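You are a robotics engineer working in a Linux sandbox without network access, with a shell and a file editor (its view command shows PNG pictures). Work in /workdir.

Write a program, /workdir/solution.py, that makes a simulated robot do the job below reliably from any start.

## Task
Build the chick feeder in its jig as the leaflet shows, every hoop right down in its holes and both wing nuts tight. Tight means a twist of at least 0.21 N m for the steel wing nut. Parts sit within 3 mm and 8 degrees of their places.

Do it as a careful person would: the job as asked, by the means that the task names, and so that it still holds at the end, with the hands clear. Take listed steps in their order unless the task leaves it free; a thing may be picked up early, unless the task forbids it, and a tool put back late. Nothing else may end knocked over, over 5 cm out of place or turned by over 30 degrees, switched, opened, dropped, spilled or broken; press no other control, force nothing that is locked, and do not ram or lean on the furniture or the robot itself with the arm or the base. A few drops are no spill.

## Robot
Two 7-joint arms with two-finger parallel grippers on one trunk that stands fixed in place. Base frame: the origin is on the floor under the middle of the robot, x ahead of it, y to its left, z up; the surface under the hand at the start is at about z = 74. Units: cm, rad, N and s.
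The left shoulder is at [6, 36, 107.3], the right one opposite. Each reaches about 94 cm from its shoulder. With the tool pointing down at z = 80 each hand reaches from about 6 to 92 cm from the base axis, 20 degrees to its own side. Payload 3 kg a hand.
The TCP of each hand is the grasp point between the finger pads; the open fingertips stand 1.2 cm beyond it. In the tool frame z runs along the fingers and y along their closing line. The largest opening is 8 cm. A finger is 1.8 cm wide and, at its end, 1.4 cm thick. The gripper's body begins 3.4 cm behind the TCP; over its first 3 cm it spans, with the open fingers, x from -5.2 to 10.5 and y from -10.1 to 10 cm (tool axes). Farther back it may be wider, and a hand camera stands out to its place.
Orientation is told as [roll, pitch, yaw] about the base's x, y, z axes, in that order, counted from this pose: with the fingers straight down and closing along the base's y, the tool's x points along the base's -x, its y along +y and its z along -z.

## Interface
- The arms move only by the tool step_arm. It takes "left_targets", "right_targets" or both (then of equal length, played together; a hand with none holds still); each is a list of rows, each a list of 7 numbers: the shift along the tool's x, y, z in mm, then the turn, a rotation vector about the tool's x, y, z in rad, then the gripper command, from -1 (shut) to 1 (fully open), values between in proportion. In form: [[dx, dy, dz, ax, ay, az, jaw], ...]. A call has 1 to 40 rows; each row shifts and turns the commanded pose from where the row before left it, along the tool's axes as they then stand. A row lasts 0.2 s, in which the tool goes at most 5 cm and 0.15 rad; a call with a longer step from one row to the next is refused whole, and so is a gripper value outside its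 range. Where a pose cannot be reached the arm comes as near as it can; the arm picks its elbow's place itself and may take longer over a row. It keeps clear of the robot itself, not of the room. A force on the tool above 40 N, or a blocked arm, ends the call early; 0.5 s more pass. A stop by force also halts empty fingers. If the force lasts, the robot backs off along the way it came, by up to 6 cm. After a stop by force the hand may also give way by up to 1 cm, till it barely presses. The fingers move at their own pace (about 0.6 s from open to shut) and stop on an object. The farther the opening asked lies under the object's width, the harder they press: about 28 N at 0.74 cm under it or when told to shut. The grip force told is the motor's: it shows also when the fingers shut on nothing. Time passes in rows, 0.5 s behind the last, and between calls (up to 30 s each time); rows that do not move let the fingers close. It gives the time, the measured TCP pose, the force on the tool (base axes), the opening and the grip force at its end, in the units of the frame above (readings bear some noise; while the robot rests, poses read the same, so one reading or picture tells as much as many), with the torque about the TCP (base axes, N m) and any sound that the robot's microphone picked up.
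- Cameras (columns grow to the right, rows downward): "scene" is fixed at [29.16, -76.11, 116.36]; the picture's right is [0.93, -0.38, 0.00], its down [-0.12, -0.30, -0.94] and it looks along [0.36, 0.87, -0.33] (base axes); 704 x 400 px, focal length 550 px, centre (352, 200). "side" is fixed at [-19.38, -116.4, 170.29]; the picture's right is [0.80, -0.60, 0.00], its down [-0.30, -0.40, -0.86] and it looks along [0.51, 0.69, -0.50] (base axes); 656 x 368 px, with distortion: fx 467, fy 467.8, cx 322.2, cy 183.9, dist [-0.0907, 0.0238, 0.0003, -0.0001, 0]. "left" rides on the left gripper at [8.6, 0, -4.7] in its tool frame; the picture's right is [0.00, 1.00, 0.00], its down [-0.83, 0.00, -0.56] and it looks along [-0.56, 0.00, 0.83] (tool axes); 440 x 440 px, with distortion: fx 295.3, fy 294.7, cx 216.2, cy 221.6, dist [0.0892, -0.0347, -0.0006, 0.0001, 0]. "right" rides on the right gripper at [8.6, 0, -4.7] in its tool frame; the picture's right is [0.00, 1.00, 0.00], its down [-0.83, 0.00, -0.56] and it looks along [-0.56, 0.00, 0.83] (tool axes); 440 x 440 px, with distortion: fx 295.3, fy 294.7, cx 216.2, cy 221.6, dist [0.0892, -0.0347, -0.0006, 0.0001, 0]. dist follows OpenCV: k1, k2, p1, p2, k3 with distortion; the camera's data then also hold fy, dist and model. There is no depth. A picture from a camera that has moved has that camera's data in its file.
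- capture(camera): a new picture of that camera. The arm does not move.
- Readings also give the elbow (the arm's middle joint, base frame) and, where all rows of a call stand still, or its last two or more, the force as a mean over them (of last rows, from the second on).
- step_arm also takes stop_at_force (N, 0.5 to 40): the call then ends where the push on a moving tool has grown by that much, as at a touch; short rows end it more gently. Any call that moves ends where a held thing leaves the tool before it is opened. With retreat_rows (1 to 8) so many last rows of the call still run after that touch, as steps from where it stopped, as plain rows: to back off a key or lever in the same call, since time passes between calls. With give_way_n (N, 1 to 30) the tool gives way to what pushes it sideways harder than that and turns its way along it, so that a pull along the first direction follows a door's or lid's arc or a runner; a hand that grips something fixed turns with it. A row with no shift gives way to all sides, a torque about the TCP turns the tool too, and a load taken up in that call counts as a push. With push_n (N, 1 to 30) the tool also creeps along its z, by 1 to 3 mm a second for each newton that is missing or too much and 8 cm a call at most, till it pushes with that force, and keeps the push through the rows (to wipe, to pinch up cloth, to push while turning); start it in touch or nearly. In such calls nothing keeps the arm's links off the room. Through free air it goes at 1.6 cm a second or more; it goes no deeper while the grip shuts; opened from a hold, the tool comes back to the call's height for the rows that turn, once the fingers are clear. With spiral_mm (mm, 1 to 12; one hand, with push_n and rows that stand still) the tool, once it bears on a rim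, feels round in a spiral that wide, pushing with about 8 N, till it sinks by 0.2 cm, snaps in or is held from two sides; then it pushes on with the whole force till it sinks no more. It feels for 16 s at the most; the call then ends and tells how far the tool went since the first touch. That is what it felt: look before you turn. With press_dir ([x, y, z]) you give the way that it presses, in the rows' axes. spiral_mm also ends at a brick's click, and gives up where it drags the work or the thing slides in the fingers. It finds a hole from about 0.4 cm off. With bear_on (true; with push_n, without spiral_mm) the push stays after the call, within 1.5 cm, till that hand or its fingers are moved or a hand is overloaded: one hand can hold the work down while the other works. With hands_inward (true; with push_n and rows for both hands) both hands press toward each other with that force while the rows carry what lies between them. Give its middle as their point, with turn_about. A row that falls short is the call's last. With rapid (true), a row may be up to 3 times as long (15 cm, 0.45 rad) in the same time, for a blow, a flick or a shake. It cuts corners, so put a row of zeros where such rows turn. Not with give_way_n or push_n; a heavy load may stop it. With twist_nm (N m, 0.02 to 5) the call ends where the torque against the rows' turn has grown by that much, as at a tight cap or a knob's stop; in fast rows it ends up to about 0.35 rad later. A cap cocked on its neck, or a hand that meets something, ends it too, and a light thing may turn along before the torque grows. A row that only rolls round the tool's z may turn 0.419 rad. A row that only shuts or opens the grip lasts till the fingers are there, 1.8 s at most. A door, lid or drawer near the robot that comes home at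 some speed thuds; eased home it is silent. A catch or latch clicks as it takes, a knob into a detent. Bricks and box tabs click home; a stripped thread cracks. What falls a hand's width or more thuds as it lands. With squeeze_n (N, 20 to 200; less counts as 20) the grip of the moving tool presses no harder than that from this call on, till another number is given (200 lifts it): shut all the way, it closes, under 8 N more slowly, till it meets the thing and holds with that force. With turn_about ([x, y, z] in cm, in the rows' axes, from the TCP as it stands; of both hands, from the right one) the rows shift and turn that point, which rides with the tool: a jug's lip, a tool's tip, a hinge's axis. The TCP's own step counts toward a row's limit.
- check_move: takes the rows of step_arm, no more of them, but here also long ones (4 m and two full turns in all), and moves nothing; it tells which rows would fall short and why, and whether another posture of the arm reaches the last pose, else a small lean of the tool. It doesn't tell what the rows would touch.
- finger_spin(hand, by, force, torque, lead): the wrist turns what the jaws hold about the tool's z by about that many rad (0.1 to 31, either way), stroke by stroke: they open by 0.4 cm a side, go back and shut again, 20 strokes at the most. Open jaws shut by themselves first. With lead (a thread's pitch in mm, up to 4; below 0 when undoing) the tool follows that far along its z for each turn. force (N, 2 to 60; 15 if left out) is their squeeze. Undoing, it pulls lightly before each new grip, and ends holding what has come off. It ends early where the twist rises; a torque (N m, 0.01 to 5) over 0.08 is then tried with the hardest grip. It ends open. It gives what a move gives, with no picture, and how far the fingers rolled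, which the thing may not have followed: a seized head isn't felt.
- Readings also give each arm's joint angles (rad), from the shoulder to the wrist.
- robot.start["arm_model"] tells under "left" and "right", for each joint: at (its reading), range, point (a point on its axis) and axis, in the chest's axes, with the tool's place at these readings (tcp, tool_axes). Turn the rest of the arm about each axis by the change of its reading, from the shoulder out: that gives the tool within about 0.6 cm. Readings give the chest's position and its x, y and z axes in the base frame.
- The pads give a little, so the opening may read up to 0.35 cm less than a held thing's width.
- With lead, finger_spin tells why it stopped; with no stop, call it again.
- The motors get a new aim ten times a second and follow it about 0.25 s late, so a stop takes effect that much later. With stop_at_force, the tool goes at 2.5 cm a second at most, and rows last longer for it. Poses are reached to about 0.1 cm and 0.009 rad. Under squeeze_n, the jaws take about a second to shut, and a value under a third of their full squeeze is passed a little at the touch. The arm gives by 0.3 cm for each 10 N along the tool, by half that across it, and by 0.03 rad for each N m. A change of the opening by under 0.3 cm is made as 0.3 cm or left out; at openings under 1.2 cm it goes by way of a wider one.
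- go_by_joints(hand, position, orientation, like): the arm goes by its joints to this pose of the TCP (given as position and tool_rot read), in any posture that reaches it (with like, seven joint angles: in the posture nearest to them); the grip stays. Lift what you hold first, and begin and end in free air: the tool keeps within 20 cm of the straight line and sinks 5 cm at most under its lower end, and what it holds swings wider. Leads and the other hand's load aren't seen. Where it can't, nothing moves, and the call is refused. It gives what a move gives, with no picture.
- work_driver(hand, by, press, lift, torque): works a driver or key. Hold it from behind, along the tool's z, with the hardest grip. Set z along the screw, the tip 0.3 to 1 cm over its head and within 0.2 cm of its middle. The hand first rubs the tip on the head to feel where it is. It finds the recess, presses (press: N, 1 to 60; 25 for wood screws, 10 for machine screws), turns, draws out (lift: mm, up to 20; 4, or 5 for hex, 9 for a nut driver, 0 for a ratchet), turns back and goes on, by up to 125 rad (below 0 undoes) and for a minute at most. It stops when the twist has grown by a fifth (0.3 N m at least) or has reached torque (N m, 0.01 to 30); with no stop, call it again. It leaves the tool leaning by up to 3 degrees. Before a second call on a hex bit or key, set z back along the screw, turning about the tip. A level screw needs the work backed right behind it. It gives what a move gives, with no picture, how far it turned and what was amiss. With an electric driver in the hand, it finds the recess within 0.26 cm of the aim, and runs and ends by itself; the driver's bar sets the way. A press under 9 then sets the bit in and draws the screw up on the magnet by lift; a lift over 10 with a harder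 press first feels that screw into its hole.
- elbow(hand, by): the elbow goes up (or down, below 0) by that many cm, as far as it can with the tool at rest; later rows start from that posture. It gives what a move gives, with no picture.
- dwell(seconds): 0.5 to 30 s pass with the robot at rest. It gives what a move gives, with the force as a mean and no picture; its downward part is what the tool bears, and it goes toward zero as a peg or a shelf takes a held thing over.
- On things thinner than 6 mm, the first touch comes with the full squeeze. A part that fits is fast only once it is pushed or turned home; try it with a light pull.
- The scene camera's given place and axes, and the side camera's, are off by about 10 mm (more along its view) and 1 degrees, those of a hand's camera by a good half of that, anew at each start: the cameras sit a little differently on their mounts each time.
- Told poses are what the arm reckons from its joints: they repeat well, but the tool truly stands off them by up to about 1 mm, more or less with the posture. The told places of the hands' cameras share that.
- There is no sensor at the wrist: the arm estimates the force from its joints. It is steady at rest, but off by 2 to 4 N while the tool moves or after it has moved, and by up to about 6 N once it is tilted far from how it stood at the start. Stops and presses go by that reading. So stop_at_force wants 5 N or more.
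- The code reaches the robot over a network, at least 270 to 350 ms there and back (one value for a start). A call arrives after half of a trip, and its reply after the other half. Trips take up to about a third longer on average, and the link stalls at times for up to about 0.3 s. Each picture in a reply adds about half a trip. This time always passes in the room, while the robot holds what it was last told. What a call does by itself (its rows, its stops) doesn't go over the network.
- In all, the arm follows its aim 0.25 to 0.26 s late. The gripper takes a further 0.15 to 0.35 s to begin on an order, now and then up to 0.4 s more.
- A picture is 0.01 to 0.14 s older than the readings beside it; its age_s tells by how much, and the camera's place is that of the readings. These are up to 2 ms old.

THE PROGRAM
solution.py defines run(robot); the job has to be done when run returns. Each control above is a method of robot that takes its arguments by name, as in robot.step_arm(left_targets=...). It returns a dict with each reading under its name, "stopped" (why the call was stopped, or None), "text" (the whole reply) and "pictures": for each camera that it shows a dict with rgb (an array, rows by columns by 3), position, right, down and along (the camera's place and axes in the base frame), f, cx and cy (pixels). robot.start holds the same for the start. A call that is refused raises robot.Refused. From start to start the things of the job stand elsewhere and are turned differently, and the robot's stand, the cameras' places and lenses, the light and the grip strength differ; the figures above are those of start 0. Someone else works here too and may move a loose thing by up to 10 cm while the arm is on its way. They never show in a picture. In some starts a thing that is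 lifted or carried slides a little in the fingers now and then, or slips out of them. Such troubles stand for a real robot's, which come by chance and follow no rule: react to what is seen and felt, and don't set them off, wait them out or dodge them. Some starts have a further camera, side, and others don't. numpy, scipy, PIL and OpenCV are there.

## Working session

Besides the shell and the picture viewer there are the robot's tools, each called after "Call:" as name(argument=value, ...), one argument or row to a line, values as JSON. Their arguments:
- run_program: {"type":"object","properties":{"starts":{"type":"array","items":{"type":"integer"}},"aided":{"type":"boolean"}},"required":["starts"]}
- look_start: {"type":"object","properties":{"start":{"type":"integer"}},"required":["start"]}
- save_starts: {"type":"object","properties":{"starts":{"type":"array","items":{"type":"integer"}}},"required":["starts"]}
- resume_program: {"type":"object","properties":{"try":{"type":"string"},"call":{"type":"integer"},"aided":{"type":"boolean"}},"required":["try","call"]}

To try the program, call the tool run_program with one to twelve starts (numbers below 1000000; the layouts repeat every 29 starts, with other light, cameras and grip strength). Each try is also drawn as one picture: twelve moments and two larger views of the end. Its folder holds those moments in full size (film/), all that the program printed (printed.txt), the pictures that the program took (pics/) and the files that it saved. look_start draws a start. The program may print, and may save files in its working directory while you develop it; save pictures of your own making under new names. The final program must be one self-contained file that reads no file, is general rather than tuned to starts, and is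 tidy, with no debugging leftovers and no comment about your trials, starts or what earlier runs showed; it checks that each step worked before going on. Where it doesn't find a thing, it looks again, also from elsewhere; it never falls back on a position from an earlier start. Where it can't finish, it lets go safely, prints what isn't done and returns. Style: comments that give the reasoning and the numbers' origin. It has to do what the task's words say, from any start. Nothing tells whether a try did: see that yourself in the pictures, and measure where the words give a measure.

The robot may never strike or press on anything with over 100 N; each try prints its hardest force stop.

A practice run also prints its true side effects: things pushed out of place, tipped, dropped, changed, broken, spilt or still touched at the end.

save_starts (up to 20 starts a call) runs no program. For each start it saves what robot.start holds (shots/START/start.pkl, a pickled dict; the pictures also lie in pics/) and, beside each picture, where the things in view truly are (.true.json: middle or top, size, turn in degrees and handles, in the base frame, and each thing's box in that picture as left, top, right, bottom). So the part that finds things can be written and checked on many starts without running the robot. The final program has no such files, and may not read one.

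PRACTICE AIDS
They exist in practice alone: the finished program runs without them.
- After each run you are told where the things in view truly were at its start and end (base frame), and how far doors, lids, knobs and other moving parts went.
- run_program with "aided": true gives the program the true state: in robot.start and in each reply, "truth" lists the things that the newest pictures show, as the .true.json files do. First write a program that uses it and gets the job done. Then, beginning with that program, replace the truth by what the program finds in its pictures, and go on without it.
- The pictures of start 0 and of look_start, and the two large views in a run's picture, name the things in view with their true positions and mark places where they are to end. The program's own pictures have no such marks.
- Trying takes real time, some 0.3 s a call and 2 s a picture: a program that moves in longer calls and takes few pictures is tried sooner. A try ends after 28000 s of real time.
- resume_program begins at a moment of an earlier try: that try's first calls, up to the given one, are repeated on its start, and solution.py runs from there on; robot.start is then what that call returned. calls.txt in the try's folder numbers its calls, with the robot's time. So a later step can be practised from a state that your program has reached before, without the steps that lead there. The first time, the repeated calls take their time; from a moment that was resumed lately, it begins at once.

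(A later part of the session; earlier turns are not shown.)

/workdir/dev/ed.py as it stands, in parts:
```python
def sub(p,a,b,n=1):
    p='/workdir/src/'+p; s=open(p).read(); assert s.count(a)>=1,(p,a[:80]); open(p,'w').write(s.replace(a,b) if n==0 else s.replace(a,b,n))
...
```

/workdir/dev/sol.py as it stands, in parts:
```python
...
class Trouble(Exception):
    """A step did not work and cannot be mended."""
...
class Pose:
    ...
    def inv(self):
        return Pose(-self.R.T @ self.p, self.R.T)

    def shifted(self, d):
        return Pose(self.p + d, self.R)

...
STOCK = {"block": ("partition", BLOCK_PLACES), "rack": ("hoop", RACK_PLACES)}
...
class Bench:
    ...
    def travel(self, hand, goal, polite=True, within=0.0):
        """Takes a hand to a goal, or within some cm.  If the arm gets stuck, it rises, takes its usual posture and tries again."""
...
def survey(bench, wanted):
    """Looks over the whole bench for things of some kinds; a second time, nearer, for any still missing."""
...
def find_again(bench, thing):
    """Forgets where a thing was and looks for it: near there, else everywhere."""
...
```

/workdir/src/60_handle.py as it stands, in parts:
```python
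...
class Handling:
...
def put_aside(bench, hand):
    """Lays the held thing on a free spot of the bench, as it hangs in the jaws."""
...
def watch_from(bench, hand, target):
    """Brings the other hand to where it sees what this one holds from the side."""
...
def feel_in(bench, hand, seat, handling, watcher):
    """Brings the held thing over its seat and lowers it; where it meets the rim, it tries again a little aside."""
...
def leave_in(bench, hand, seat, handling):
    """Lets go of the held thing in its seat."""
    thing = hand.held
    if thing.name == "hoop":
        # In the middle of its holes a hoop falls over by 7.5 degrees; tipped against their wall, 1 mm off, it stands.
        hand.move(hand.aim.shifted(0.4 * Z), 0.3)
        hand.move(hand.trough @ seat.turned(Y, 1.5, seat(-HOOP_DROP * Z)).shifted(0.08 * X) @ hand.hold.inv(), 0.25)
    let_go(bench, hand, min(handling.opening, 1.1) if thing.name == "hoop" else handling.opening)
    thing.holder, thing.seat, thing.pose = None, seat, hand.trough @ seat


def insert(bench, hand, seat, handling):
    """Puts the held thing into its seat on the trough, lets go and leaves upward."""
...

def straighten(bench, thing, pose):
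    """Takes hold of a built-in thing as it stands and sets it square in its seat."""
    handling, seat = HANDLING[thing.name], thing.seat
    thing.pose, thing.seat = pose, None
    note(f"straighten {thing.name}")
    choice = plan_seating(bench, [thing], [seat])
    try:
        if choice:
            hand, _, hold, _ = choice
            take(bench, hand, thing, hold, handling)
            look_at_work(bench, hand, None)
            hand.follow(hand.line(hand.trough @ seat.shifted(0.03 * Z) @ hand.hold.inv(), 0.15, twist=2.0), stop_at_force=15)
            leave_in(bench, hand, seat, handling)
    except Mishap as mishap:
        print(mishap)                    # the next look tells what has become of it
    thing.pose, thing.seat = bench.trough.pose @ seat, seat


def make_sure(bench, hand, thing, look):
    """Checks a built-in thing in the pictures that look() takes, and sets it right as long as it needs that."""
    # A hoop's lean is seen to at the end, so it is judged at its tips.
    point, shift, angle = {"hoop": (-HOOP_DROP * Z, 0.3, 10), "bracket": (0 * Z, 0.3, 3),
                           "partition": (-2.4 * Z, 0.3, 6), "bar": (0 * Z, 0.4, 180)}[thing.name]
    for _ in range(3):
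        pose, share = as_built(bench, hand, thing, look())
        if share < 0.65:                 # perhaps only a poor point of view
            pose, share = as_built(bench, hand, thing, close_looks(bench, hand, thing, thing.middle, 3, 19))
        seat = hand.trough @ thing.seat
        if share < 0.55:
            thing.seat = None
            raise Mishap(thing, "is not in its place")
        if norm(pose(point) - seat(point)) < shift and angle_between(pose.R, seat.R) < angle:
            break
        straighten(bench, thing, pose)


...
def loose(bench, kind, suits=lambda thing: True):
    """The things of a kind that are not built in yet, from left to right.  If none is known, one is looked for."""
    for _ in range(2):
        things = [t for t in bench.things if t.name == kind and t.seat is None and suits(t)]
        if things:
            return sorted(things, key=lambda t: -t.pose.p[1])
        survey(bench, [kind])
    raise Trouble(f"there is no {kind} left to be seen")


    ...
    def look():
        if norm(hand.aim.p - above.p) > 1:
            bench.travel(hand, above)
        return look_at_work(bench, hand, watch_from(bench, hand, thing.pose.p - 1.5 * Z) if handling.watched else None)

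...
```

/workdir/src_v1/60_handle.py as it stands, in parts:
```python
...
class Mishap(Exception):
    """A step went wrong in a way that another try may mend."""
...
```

```bash
cd /workdir && cat src/70_nuts.py; cat dev/harness.py
```

```text
# ------------------------------------------------------------- the wing nuts

BETWEEN_TIPS = WING_LEVEL * Z


def resting(R):
    """A nut with some axes that rests on the level z = 0, with the middle of its wing tips over the origin."""
    points = (NUT.outline.points - BETWEEN_TIPS) @ R.T
    return Pose(-R @ BETWEEN_TIPS - points[:, 2].min() * Z, R)


# It stands, lies with its wings level, lies rolled onto either wing, or lies on both wings with its base up.
STANDING, LYING, *ASKEW = [resting(turn(X, tilt) @ turn(Z, spin)) for tilt, spin in ((0, 0), (90, 0), (90, 19), (90, -19), (117, 0))]
# To stand it up, a hand takes it by its wing tips and pitches over by more than 55 degrees; from within
# 36 degrees of upright it falls onto its base.  Pairs of pitches for taking and for letting go:
# A rolled nut has one tip on the bench, which only the whole lower edge of a pad catches.
TURN_UP = {"level": [(-8, 56), (0, 60), (6, 64)], "rolled": [(0, 58), (0, 62)], "base up": [(-25, 60)]}
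# A nut may lie so near the jig that the fingers only fit if they take it with part of their width.
ANY_WAY = list(itertools.product(range(0, 360, 15), (-24, -17, -9, 0, 8, 16, 26, 38), (0, -0.4, 0.4, -0.65, 0.65)))
FEEDER = solid(([-12.6, -3.6, 0], [12.6, 3.6, 4.6]), ([-12.6, -2, 0], [12.6, 2, 8.6]))   # all that will stand on the trough


def off_the_bench(rest, ways):
    """How to take a resting nut in some ways (yaw, pitch, aside): midway between the points that the pads will meet."""
    points, upright, found = rest(NUT.outline.points), rest.R[2, 2] > 0.7, []
    for yaw, pitch, aside in ways:
        along = points @ heading(yaw + 90)
        ends = [np.average(points, axis=0, weights=np.exp(k * along / 0.08)) for k in (-1, 1)]
        askew = abs((ends[1] - ends[0]) @ heading(yaw))
        middle = (ends[0] + ends[1]) / 2 + aside * heading(yaw)
        height = pad_height(pitch) + 0.3 * upright
        found.append(grip_at(at_height(middle, height), yaw, pitch, 2 * askew + 10 * aside ** 2, rest))
    return Handling(found, 4.2, (1.0 if ways is ANY_WAY else 2.5, 3.3), grounded=not upright)


def fit_nut(bench, nut, views, level):
    """The best (merit, pose) for a nut that stands or lies on a level, near where it is thought to be."""
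    others, blockers, fits = bench.standing([nut]), bench.blockers([nut]), []
    # The sides of an upright nut mirror the wood; only what faces up looks like steel.
    tops = [piece[piece[:, 2] > low] for piece, low in zip(NUT_PIECES, (0.9, 1.6, 1.6))]
    for rest in [STANDING, LYING] + ASKEW:
        pieces, yaws = (tops, range(0, 180, 15)) if rest is STANDING else (NUT_PIECES, range(0, 360, 15))
        for share, guess in match_shape(views, pieces, "steel", [flat(level * Z, yaw) @ rest for yaw in yaws], nut.middle, 3.0, others)[:2]:
            place = lambda v: sliding(guess)(v).nudged([0, 0, 0, 0, 0, np.radians(v[3])]).shifted(v[4] * Z)
            spin = 6 if abs(rest.R[2, 2]) < 0.1 else 0.01
            pose, edges = fit_outline(views, NUT.outline, place, np.array([0.1, 0.1, 6, spin, 0.05]), (5, 3, 2, 1.5),
                                      lambda pose: NUT.solids(pose) + blockers)
            fits.append((edges + 0.2 * share, pose))
    note(f"study {[round(float(f[0]), 2) for f in fits]}")
    return max(fits, key=lambda fit: fit[0])


def study_nut(bench, nut):
    """Finds out from close by where a nut is, and returns how it rests."""
    hand = max(bench.hands, key=lambda hand: min(hand.slack(Pose(nut.middle + 8 * Z, down())), 8) - norm(hand.aim.p - nut.middle) / 8)
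    views, level = close_looks(bench, hand, nut, at_height(nut.middle, bench.height + 0.7)), hand.trough.p[2] - RIM
    merit, pose = fit_nut(bench, nut, views, level) if views else (0, None)
    note(f"  {hand.side} {pose and np.round(pose(Z), 1)} {pose and np.round(pose.R[2], 2)}")
    if merit < 0.78:                     # nuts reach 0.9 and more, other things 0.7 at the most
        if nut.part is NUT_SPOT:
            bench.add("blemish", NUT_SPOT, nut.pose)   # so that the next search passes over it
        raise Mishap(nut, "is not where it seemed to be")
    rest = resting(turn(Z, -pose.yaw) @ pose.R)
    nut.part, nut.pose = NUT, flat(at_height(pose(BETWEEN_TIPS), level), pose.yaw) @ rest
    return rest


def beside_feeder(bench, nut):
    return np.vstack([bench.cloud([nut]), bench.trough.pose(FEEDER.cloud)])


def free_spots(bench, nut, rest, handling, hands, otherwise=np.inf):
    """Pairs (cost, flat pose) on the near half of the bench where one of some hands could take a resting nut.

    otherwise: the cost of a spot where they could not.
    """
    cloud, spots = beside_feeder(bench, nut), []
    for x, y in itertools.product((40, 45, 50, 58), range(-42, 43, 7)):
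        space = norm(cloud[:, :2] - [x, y]).min()
        for yaw in range(0, 360, 45) if space > 5 else ():
            spot = flat([x, y, bench.height], yaw)
            cost = min(ease(bench, spot @ rest, handling, hands, cloud), otherwise)
            spots.append((cost + want(space, 13, 0.03) + norm(spot.p - nut.pose.p) / 15, spot))
    return sorted((spot for spot in spots if spot[0] < np.inf), key=lambda spot: spot[0])


def raised(release, handling):
    """A pose for letting go over the level z = 0, raised as far as the hand needs to clear that."""
    low, high, needed = hand_boxes(handling.opening)
    corners = (release @ handling.grips[0][1].inv())(box_corners(low, high))
    return release.shifted(max((needed - corners[..., 2].min(1)).max(), 0) * Z)


def stand_up(bench, nut, hand):
    """Moves and turns a nut until it stands upright where a hand can take it.  Returns False if it is hemmed in."""
    to_stud = STANDING, HANDLING["nut"], [hand]
    to_turn = LYING, off_the_bench(LYING, [(90, -25, 0)]), bench.hands
    for _ in range(8):
        rest, choices = study_nut(bench, nut), []
        upright = rest.R[2, 2] > 0.7
        if upright and ease(bench, nut.pose, HANDLING["nut"], [hand], beside_feeder(bench, nut)) < 2.5:
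            return True
        if not upright:
            spots = free_spots(bench, nut, *to_stud, otherwise=6)
            for take, leave in TURN_UP["base up" if rest.R[2, 2] < -0.2 else "rolled" if abs(rest.R[2, 0]) > 0.12 else "level"]:
                handling = off_the_bench(rest, [(90, take, 0)])
                release = raised(resting(turn(X, take - leave) @ rest.R), handling)
                targets = [(cost + (leave - 56) / 3, spot @ release) for cost, spot in spots]
                choices.append((plan(bench, [nut], handling, targets), handling))
        choices = [choice for choice in choices if choice[0] and choice[0][0] < 15]
        if not choices:
            # It is only moved for now, to where there is room for the next step.
            handling = off_the_bench(rest, ANY_WAY)
            targets = [(cost, spot @ rest) for cost, spot in free_spots(bench, nut, *(to_stud if upright else to_turn))]
            choices = [(plan(bench, [nut], handling, targets), handling)]
            if choices[0][0] is None:
                return False
        (_, mover, _, hold, target), handling = min(choices, key=lambda choice: choice[0][0])
        note(f"plan nut move {mover.side} {len(handling.grips)} to {np.round(target.p)} {target.yaw:.0f} pitch {angle_between((nut.pose @ hold.inv()).R, down(mover.split(nut.pose @ hold.inv())[0])):.0f} yaw {mover.split(nut.pose @ hold.inv())[0]:.0f} -> {mover.split(target @ hold.inv())[0]:.0f}")
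        pick(bench, mover, nut, hold, handling)
        set_down(bench, mover, target, handling.opening)
    return False


def stand_nuts_up(bench):
    """Done before all else, as the hoops would bar the way to a nut that lies beside the jig."""
    for hand in bench.hands:
        persist(bench, lambda: stand_up(bench, loose(bench, "nut", lambda nut: nut.part is NUT_SPOT)[0], hand))


class Spanner:
    """A hand at a stud.  It leans away from the bracket, which lets it swing 45 degrees to either side."""

    SWING, OPENING = 45, 3.9
    TRAVEL, TURNS = 0.58, 6              # from the thread's start down to the bracket; M6 has a pitch of 1 mm

    def __init__(self, bench, hand, nut):
        self.bench, self.hand, self.nut = bench, hand, nut
        self.start = nut.seat.p          # where the nut met the thread
        self.swing, self.sunk = 0.0, 0.0

    @property
    def yaw(self):
        return self.hand.trough.yaw + (180 if self.start[0] > 0 else 0)

    def tool(self, swing, rise=0.0):
        # The pads span the wing tips and the top of the body; 2.5 mm inward, their lowest corner clears the jig.
        R = down(self.yaw + swing, NUT_PITCH)
        pad = self.hand.trough(self.start) + (1.5 - 0.75 * self.sunk + rise) * Z + 0.25 * heading(self.yaw + swing)
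        return Pose(pad - R @ PAD, R)

    def turn_to(self, swing, step=8.0, **options):
        swings = np.linspace(self.swing, swing, int(np.ceil(abs(swing - self.swing) / step)) + 1)[1:]
        stopped = self.hand.follow([self.tool(s) for s in swings], **options)
        self.swing = wrap(self.hand.split(self.hand.pose)[0] - self.yaw) if stopped else swing
        return stopped

    def look(self):
        """A picture from above the nut."""
        bench, hand, lifted = self.bench, self.hand, self.tool(self.swing, 2.5)
        hand.jaw = self.OPENING
        if norm(hand.aim.p - lifted.p) < 3:
            hand.follow(hand.line(lifted, 1.0) + hand.swing(self.tool(0, 5), lifted))
        else:
            bench.travel(hand, self.tool(0, 5))
        self.swing = 0.0
        return look_at_work(bench, hand, None)[0]

    def wings(self):
        """The swing at which the pads are parallel to the nut's wings."""
        bench, hand, nut, view = self.bench, self.hand, self.nut, self.look()
        blockers = bench.blockers([nut]) + hand.solids()
        boxes, fits = (lambda pose: NUT.solids(pose) + blockers), []
        guesses = [hand.trough @ flat(self.start - self.sunk * Z, yaw) for yaw in range(0, 180, 10)]
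        for guess in sorted(guesses, key=lambda pose: -support([view], NUT.outline.placed(pose), boxes(pose), 3)[0])[:4]:
            fits.append(fit_outline([view], NUT.outline, lambda v: sliding(guess)(v).shifted(v[3] * Z),
                                    np.array([0.08, 0.08, 5, 0.08]), (5, 3, 2, 1.5), boxes))
        pose, share = max(fits, key=lambda fit: fit[1])
        note(f"wings {[round(f[1], 2) for f in fits]} {np.round(hand.trough.inv()(pose.p) - self.start, 2)} {pose.yaw:.0f} {[(t['centre'], t['yaw'], t['tilt']) for t in truths(hand, 'nut') if norm(t['centre'] - nut.pose.p) < 3]}")
        return wrap(pose.yaw - self.yaw - 40, 180) + 40

    def shut(self):
        self.hand.grip(0)
        if self.hand.opening < 1.0:      # the nut's body is 1.4 cm across, the stud 0.6
            self.hand.grip(self.OPENING)
            self.hand.move(self.tool(self.swing, 3), 1.0)
            self.nut.seat = None
            raise Mishap(self.nut, "is not on its stud")

    def come_down(self, swing):
        self.hand.follow(self.hand.swing(self.tool(swing, 2.5)))
        self.hand.settle(self.tool(swing))
        self.swing = swing

    def spin_down(self):
        """Quarter turns, on the wing tips and on the body by turns, until the nut is nearly seated."""
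        self.look()
        self.come_down(0)
        turned = 0.0
        while turned < 360 * self.TURNS - 140:
            start = self.swing
            self.shut()
            self.sunk = self.TRAVEL * (turned + 90) / (360 * self.TURNS)
            stiff = self.turn_to(-self.SWING, twist_nm=0.45)
            note(f"stroke {turned:.0f} {start:.0f}->{self.swing:.0f} w {self.hand.opening} M {self.hand.moment[2]:.2f} F {self.hand.force}")
            self.hand.grip(self.OPENING)
            if stiff:
                break
            turned += start - self.swing
            self.turn_to(self.SWING)

    def tighten(self):
        """Short strokes, in which the pads' edges drive the wings, until the nut has withstood the twist three times."""
        hand, held = self.hand, 0
        for _ in range(50):
            # The edges meet the wings 33 degrees past parallel; 15 degrees on, a fast nut has pried the jaws open.
            self.come_down(float(np.clip(self.wings() - 20, 28 - self.SWING, self.SWING)))
            self.shut()
            start, width = self.swing, hand.opening
            self.turn_to(start - 28, 3, twist_nm=0.9)
            loaded, pried, force = hand.moment[2], hand.opening - width, hand.force
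            hand.grip(self.OPENING)
            # The told moment is off by up to 0.2 N m after a move, but the same before and after letting go.
            twist = loaded - hand.moment[2]
            note(f"tighten {start:.0f}->{self.swing:.0f} w {width} pried {pried:.2f} twist {twist:.2f} F {force} {hand.force}")
            held += twist > 0.3
            if held == 3:
                self.sunk = self.TRAVEL
                self.nut.seat = flat(self.start - self.TRAVEL * Z, self.wings() + self.yaw - hand.trough.yaw)
                return
        raise Trouble("the nut does not get tight")


def screw_on(bench, hand, seats):
    """Puts a nut on the stud on a hand's side and tightens it."""
    handling = HANDLING["nut"]
    nut = min(loose(bench, "nut"), key=lambda nut: (nut.pose.R[2, 2] < 0.7, ease(bench, nut.pose, handling, [hand], bench.cloud())))
    choice = stand_up(bench, nut, hand) and plan_seating(bench, [nut], seats, [hand])
    if not choice:
        raise Mishap(nut, "is out of the hand's reach")
    pick(bench, hand, nut, choice[2], handling)
    insert(bench, hand, choice[3], handling)
    mark(bench, "screw")
    spanner = Spanner(bench, hand, nut)
    spanner.spin_down()
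    mark(bench, "tighten")
    # The strokes jog the trough, and the bracket creeps round its stud; once clamped it would stay so.
    bracket = min((t for t in bench.things if t.name == "bracket"), key=lambda t: norm(t.pose.p - nut.pose.p))
    make_sure(bench, hand, bracket, lambda: [spanner.look()])
    spanner.tighten()


# ---- dev harness
import pickle, time
np.set_printoptions(suppress=True,precision=3,linewidth=200)
LOG=[]; TAG=['']
_look=Hand.look
def _logged(s):
    r=s.robot.capture(camera=s.side); pic=r['pictures'][s.side]
    import sys
    LOG.append(dict(tag=TAG[0] or sys._getframe(1).f_code.co_name,side=s.side,pic=pic,p=s.pose.p,R=s.pose.R,q=s.joints,open=s.opening,truth=r.get('truth'),mount=s.mount.copy(),hues=s.hues,aim=(s.aim.p,s.aim.R),hold=s.held and (s.held.name,s.hold.p,s.hold.R),t=s.reply['time_s'],trough=None if s.trough is None else (s.trough.p,s.trough.R)))
    s.truth=r.get('truth')
    return View(pic,s.mount,s.opening,s.hues)
Hand.look=_logged
def show(s,tag=''):
    print(tag,s.side[0],'t%.0f'%s.reply['time_s'],s.pose.p,np.round(np.degrees(s.reply[s.side+'_tool_rot']),1),'F',s.force,'M',s.moment,'op',s.opening,(s.reply['stopped'] or '')[:90])
def dump(): pickle.dump(LOG,open('log.pkl','wb'))
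job=run
def run(robot):
    try: main(robot)
    finally: dump()

NOTES=[]; NOW=[0]
_read=Hand.read
def _rd(s,reply):
    _read(s,reply); NOW[0]=reply['time_s']
    if reply.get('stopped'): note('STOP '+reply['stopped'][:110]+' %s F%s'%(s.pose.p,s.force))
Hand.read=_rd
def note(t): NOTES.append('%4.0f #%d %s'%(NOW[0],len(LOG)-1,t))
_dump=dump
def dump():
    _dump(); open('notes.txt','w').write('\n'.join(NOTES)+'\n')

# ---- checkpoints for resume_program
MARKS=[]
def _pp(P): return None if P is None else (P.p.tolist(),P.R.tolist())
def _pq(P): return None if P is None else Pose(*P)
def _pname(part): return next(k for k,v in globals().items() if v is part)
def mark(B,label):
    T=B.things; ix=lambda t: None if t is None or t not in T else T.index(t)
    MARKS.append(dict(label=label,t=NOW[0],height=B.height,things=[(t.name,_pname(t.part),_pp(t.pose),ix(t.holder),_pp(t.seat),getattr(t,'tight',False)) for t in T],
      hands=[dict(mount=h.mount.tolist(),trough=_pp(h.trough),hues=None if h.hues is None else [x.tolist() for x in h.hues],aim=_pp(h.aim),jaw=h.jaw,held=ix(h.held),hold=_pp(h.hold)) for h in B.hands]))
def restore(robot,S):
    B=Bench(robot); B.height=S['height']
    for n,p,P,_,seat,tight in S['things']: t=B.add(n,globals()[p],_pq(P)); t.seat=_pq(seat); t.tight=tight
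    for t,row in zip(B.things,S['things']): t.holder=None if row[3] is None else B.things[row[3]]
    B.trough=next(t for t in B.things if t.name=='trough')
    for h,d in zip(B.hands,S['hands']):
        h.mount=np.array(d['mount']); h.trough=_pq(d['trough']); h.hues=[np.array(x) for x in d['hues']]; h.aim=_pq(d['aim']); h.jaw=d['jaw']
        h.held=None if d['held'] is None else B.things[d['held']]; h.hold=_pq(d['hold'])
    return B
_dump2=dump
def dump():
    _dump2(); pickle.dump(MARKS,open('marks.pkl','wb'))
def truths(h,name): return [t for t in (h.truth or []) if name in t['name']]
```

```bash
cd /workdir && cat dev/ed.py dev/n.sh dev/state.py dev/e18.py dev/slips.py; cat dev/u.py | head -120; nproc; free -g | head -2; du -sh runs
```

```text
def sub(p,a,b,n=1):
    p='/workdir/src/'+p; s=open(p).read(); assert s.count(a)>=1,(p,a[:80]); open(p,'w').write(s.replace(a,b) if n==0 else s.replace(a,b,n))
def between(p,a,b,new):
    p='/workdir/src/'+p; s=open(p).read(); i=s.index(a); j=s.index(b,i+1) if b else len(s); open(p,'w').write(s[:i]+new+s[j:])
#!/bin/bash
# n.sh run start [grep -v pattern]
grep -v "${3:-^$}" /workdir/runs/$(printf %03d $1)*_start$2/notes.txt | sed 's/stopped in row//; s/the force on the tool changed by as much as was asked; the commanded pose now l//; s/the torque grew by the amount asked; the commanded pose is now the measured one/TQ/' | cut -c1-${W:-170}
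"""state.py run start [label-index]: lists marks with their call numbers, or writes dev/st.py"""
import sys,pickle,glob,re
d=glob.glob(f'/workdir/runs/{int(sys.argv[1]):03d}*_start{sys.argv[2]}')[0]
M=pickle.load(open(d+'/marks.pkl','rb'))
calls=[l for l in open(d+'/calls.txt')]
def callno(t):
    best=None
    for l in calls:
        m=re.match(r'\s*(\d+)\D+?([\d.]+)',l)
        if m and float(m.group(2))<=t+0.051: best=int(m.group(1))
    return best
if len(sys.argv)<4:
    print(' | '.join(f"{i}:{m['label']}@{callno(m['t'])}" for i,m in enumerate(M)))
else:
    m=M[int(sys.argv[3])]; open('/workdir/dev/st.py','w').write('STATE='+repr(m).replace('np.float64','float')+'\n'); print(d,m['label'],'call',callno(m['t']),m['t'])
def main(robot):
    B=restore(robot,STATE)
    set_hoops_right(B)
    build_in(B,'bar',BAR_SEATS[0])
    hoop_leans(B)
    for h in B.hands: B.park(h)
import glob,re,collections,sys
import numpy as np
tot=collections.Counter(); per=collections.defaultdict(collections.Counter)
for f in sorted(glob.glob('/workdir/runs/*/notes.txt')):
    run=f.split('/')[-2]; kind=None; tg=0; w=0; st=int(run.split('start')[1].split('_')[0])
    if int(run[:3])<int(sys.argv[1]): continue
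    for l in open(f):
        m=re.match(r'\s*(\d+) #\d+ (.*)',l)
        if not m: continue
        t,x=int(m[1]),m[2]
        if x.startswith('refit'): kind=x.split()[1]
        if x.startswith('grip'): tg=t; tot[kind]+=1; per[st][kind]+=1; w=x.split()[1]
        if 'left the tool' in x and x.startswith('STOP'): print(run,kind,'DROP after',t-tg,'t',t,'w',w,x[x.find('['):][:24])
        if x.startswith('hold'):
            v=[np.array(b.split(),float) for b in re.findall(r'\[([^\]]*)\]',x)]
            if len(v)>=2 and (np.linalg.norm(v[0])>0.45 or np.abs(v[1]).max()>5): print(run,kind,'slide after',t-tg,'t',t,x[:70])
print(tot); print({s:sum(c.values()) for s,c in per.items()})
import sys,pickle,glob,cv2,numpy as np
sys.path.insert(0,'/workdir/dev')
from sol import *
from truth import truth
import sol; sol.note=lambda t:print(t); sol.mark=lambda *a:None
np.set_printoptions(suppress=True,precision=3,linewidth=200)
def load(run,start=None):
    f=glob.glob(f'/workdir/runs/{int(run):03d}_start{"*" if start is None else start}/log.pkl')[0]; return pickle.load(open(f,'rb'))
def starts(run): return sorted(int(f.split('start')[1].split('/')[0]) for f in glob.glob(f'/workdir/runs/{int(run):03d}_start*/log.pkl'))
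def mont(ims,cols,out='/workdir/dev/a.png'):
    ims=[cv2.cvtColor(i,cv2.COLOR_GRAY2BGR) if i.ndim==2 else i for i in ims]
    h=max(i.shape[0] for i in ims); w=max(i.shape[1] for i in ims)
    ims=[cv2.copyMakeBorder(i,0,h-i.shape[0],0,w-i.shape[1],0) for i in ims]
    while len(ims)%cols: ims.append(ims[0]*0)
    cv2.imwrite(out,np.vstack([np.hstack(ims[i:i+cols]) for i in range(0,len(ims),cols)]))
def V(l,mount=None): return View(l['pic'],l['mount'] if mount is None else mount,l['open'],l.get('hues'))
def draw(v,pts=(),sc=1.,box=None,txt='',gam=.8,pts2=()):
    im=v.rgb[:,:,::-1]; x0=y0=0
    if box is not None:
        x0,y0,x1,y1=[int(b) for b in box]; im=cv2.getRectSubPix(np.ascontiguousarray(im),(x1-x0,y1-y0),((x0+x1-1)/2,(y0+y1-1)/2))
    im=cv2.resize(im,None,fx=sc,fy=sc,interpolation=cv2.INTER_CUBIC if sc>=1 else cv2.INTER_AREA)
    im=(255*(im/255.)**gam).astype(np.uint8)
    for P,col in ((pts,(0,255,0)),(pts2,(0,0,255))):
      if len(P):
        for u in v.project(np.array(P).reshape(-1,3)):
            c=(u-[x0,y0]+.5)*sc-.5; cv2.circle(im,(int(c[0]*16),int(c[1]*16)),12,col,-1,cv2.LINE_AA,4)
    if txt: cv2.putText(im,txt,(3,13),0,.45,(0,255,255),1)
    return im
def around(v,p,half): u=v.project(p); return (u[0]-half,u[1]-half,u[0]+half,u[1]+half)
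def grid(v,o,ex,ey,w,h,res=.02,step=.5,gam=.75,txt=''):
    nx,ny=int(w/res/2),int(h/res/2)
    a,b=np.meshgrid(np.arange(-nx,nx+1)*res,-np.arange(-ny,ny+1)*res)
    im=v.sample(v.rgb,np.array(o)+a[...,None]*ex+b[...,None]*ey)[:,:,::-1]; im=(255*(im/255.)**gam).astype(np.uint8).copy()
    for i in range(-60,61):
        for j in range(-60,61):
            u,t=int(round(i*step/res+nx)),int(round(-j*step/res+ny))
            if 0<=u<=2*nx and 0<=t<=2*ny: cv2.circle(im,(u,t),2 if (i%2==0 and j%2==0) else 1,(0,0,255) if i==0 or j==0 else (0,255,0),-1)
    if txt: cv2.putText(im,txt,(3,13),0,.45,(0,255,255),1)
    return im
def TT(l): return Pose(*l['trough'])
def tr(run,s,name): return [t for t in pickle.load(open(f'/workdir/runs/{int(run):03d}_start{s}/truth.pkl','rb')) if t['name']==name]
def drawo(v,o,sc=1,box=None,txt='',boxes=(),anywhere=False,gam=.8):
    idx=edge_profiles(v,o,1,boxes,anywhere)[0]; return draw(v,o.points[idx],sc,box,txt,gam)
def survey_views(run,s):
    L=load(run,s)
    if run==10:
        M=pickle.load(open('/workdir/dev/m10.pkl','rb')); return [V(l,M[s,l['side']][0]) for l in L if l['tag']=='survey'],flat(*M[s,'left'][1:])
    return [V(l) for l in L if l['tag']=='survey'],TT(L[-1])
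def hues_of(run,s,side,T,mount):
    shots=[V(l,mount) for l in load(run,s) if l['side']==side and l['tag'] in('cal','calibrate')]
    ar=patch(Pose([0,0,-RIM]),24,16,.5); areas=patch(Pose([0,0,FLOOR]),11,2,.5),ar[np.abs(ar[...,1])>8][None]
    return [np.median(np.vstack([v.sample(v.hue,T(a))[v.shows(v.project(T(a)))] for v in shots]),axis=0) for a in areas]
def survey2(run,s):
    vs,T=survey_views(run,s)
    for side,part in (('right',vs[:4]),('left',vs[4:])):
        m=Rotation.from_matrix((part[0].told.inv()@part[0].cam).R).as_rotvec(); m=np.r_[(part[0].told.inv()@part[0].cam).p,m]
        h=hues_of(run,s,side,T,m)
        for v in part: v.hues=h
    return vs,T
class FakeRobot:
    class Refused(Exception): pass
    start=pickle.load(open('/workdir/shots/0/start.pkl','rb'))
def marks(run,s): return pickle.load(open(glob.glob(f'/workdir/runs/{int(run):03d}*_start{s}/marks.pkl')[0],'rb'))
def bench_of(S):
    _pq=lambda P: None if P is None else Pose(*P)
    B=Bench(FakeRobot()); B.height=S['height']
    for n,p,P,_,seat,tight in S['things']: t=B.add(n,getattr(sol,p),_pq(P)); t.seat=_pq(seat)
    for t,row in zip(B.things,S['things']): t.holder=None if row[3] is None else B.things[row[3]]
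    B.trough=next(t for t in B.things if t.name=='trough')
    for h,d in zip(B.hands,S['hands']):
        h.mount=np.array(d['mount']); h.trough=_pq(d['trough']); h.hues=[np.array(x) for x in d['hues']]; h.aim=h.pose=_pq(d['aim']); h.jaw=d['jaw']
        h.held=None if d['held'] is None else B.things[d['held']]; h.hold=_pq(d['hold'])
    return B
def why(B,h,tool,opening,without=()):
    rooms={f'{t.name}':round(B.room([tool.shifted(r*Z) for r in (0,2,5)],opening,t.pose(t.part.cloud)),2) for t in sorted(B.standing(without),key=lambda t:-B.room([tool.shifted(r*Z) for r in (0,2,5)],opening,t.pose(t.part.cloud)))}
    return 'slack %.1f %.1f'%(h.slack(tool),h.slack(tool.shifted(7*Z))),{k:float(v) for k,v in rooms.items() if v<0.9}
2
               total        used        free      shared  buff/cache   available
Mem:               3           0           3           0           0           3
7.8G	runs
```

```bash
cd /workdir && cp -r src src_v5 && df -h /workdir | tail -1 && python3 - <<'E'
import sys; sys.path.insert(0,'dev')
from ed import *
sub('60_handle.py','''    thing = hand.held
    bench.travel(hand, hand.trough @ seat.shifted((handling.entry + 0.4) * Z + seat.R @ handling.lead) @ hand.hold.inv())
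    watcher = watch_from(bench, hand, hand.trough(seat.p) - 1.5 * Z) if handling.watched else None
    if not feel_in(bench, hand, seat, handling, watcher):
        raise Trouble(f"the {thing.name} would not go into its place")
    leave_in(bench, hand, seat, handling)
''','''    thing = hand.held
    for _ in range(2):
        bench.travel(hand, hand.trough @ seat.shifted((handling.entry + 0.4) * Z + seat.R @ handling.lead) @ hand.hold.inv())
        watcher = watch_from(bench, hand, hand.trough(seat.p) - 1.5 * Z) if handling.watched else None
        if feel_in(bench, hand, seat, handling, watcher):
            return leave_in(bench, hand, seat, handling)
    put_aside(bench, hand)
    raise Mishap(thing, "would not go into its place")
''')
sub('60_handle.py','''    """Checks a built-in thing in the pictures that look() takes, and sets it right as long as it needs that."""''',
'''    """Checks a built-in thing in the pictures that look() takes, and sets it right if need be.  False if it is not there."""''')
sub('60_handle.py','''        if share < 0.55:
            thing.seat = None
            raise Mishap(thing, "is not in its place")
''','''        if share < 0.55:
            return False
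''')
sub('60_handle.py','''        straighten(bench, thing, pose)

''','''        straighten(bench, thing, pose)
    return True

''')
sub('60_handle.py','''    make_sure(bench, hand, thing, look)
''','''    if not make_sure(bench, hand, thing, look):
        thing.seat = None
        raise Mishap(thing, "is not in its place")
''')
sub('60_handle.py','''        survey(bench, [kind])
    raise Trouble(f"there is no''','''        holders = [t for t in bench.things if t.name in STOCK and STOCK[t.name][0] == kind]
        if holders:
            find_again(bench, holders[0])
        else:
            survey(bench, [next((holder for holder in STOCK if STOCK[holder][0] == kind), kind)])
    raise Trouble(f"there is no''')
E
dev/build.sh e19 && echo ok
```

```text
/dev/vda        252G  9.3G   72G  12% /
ok
```

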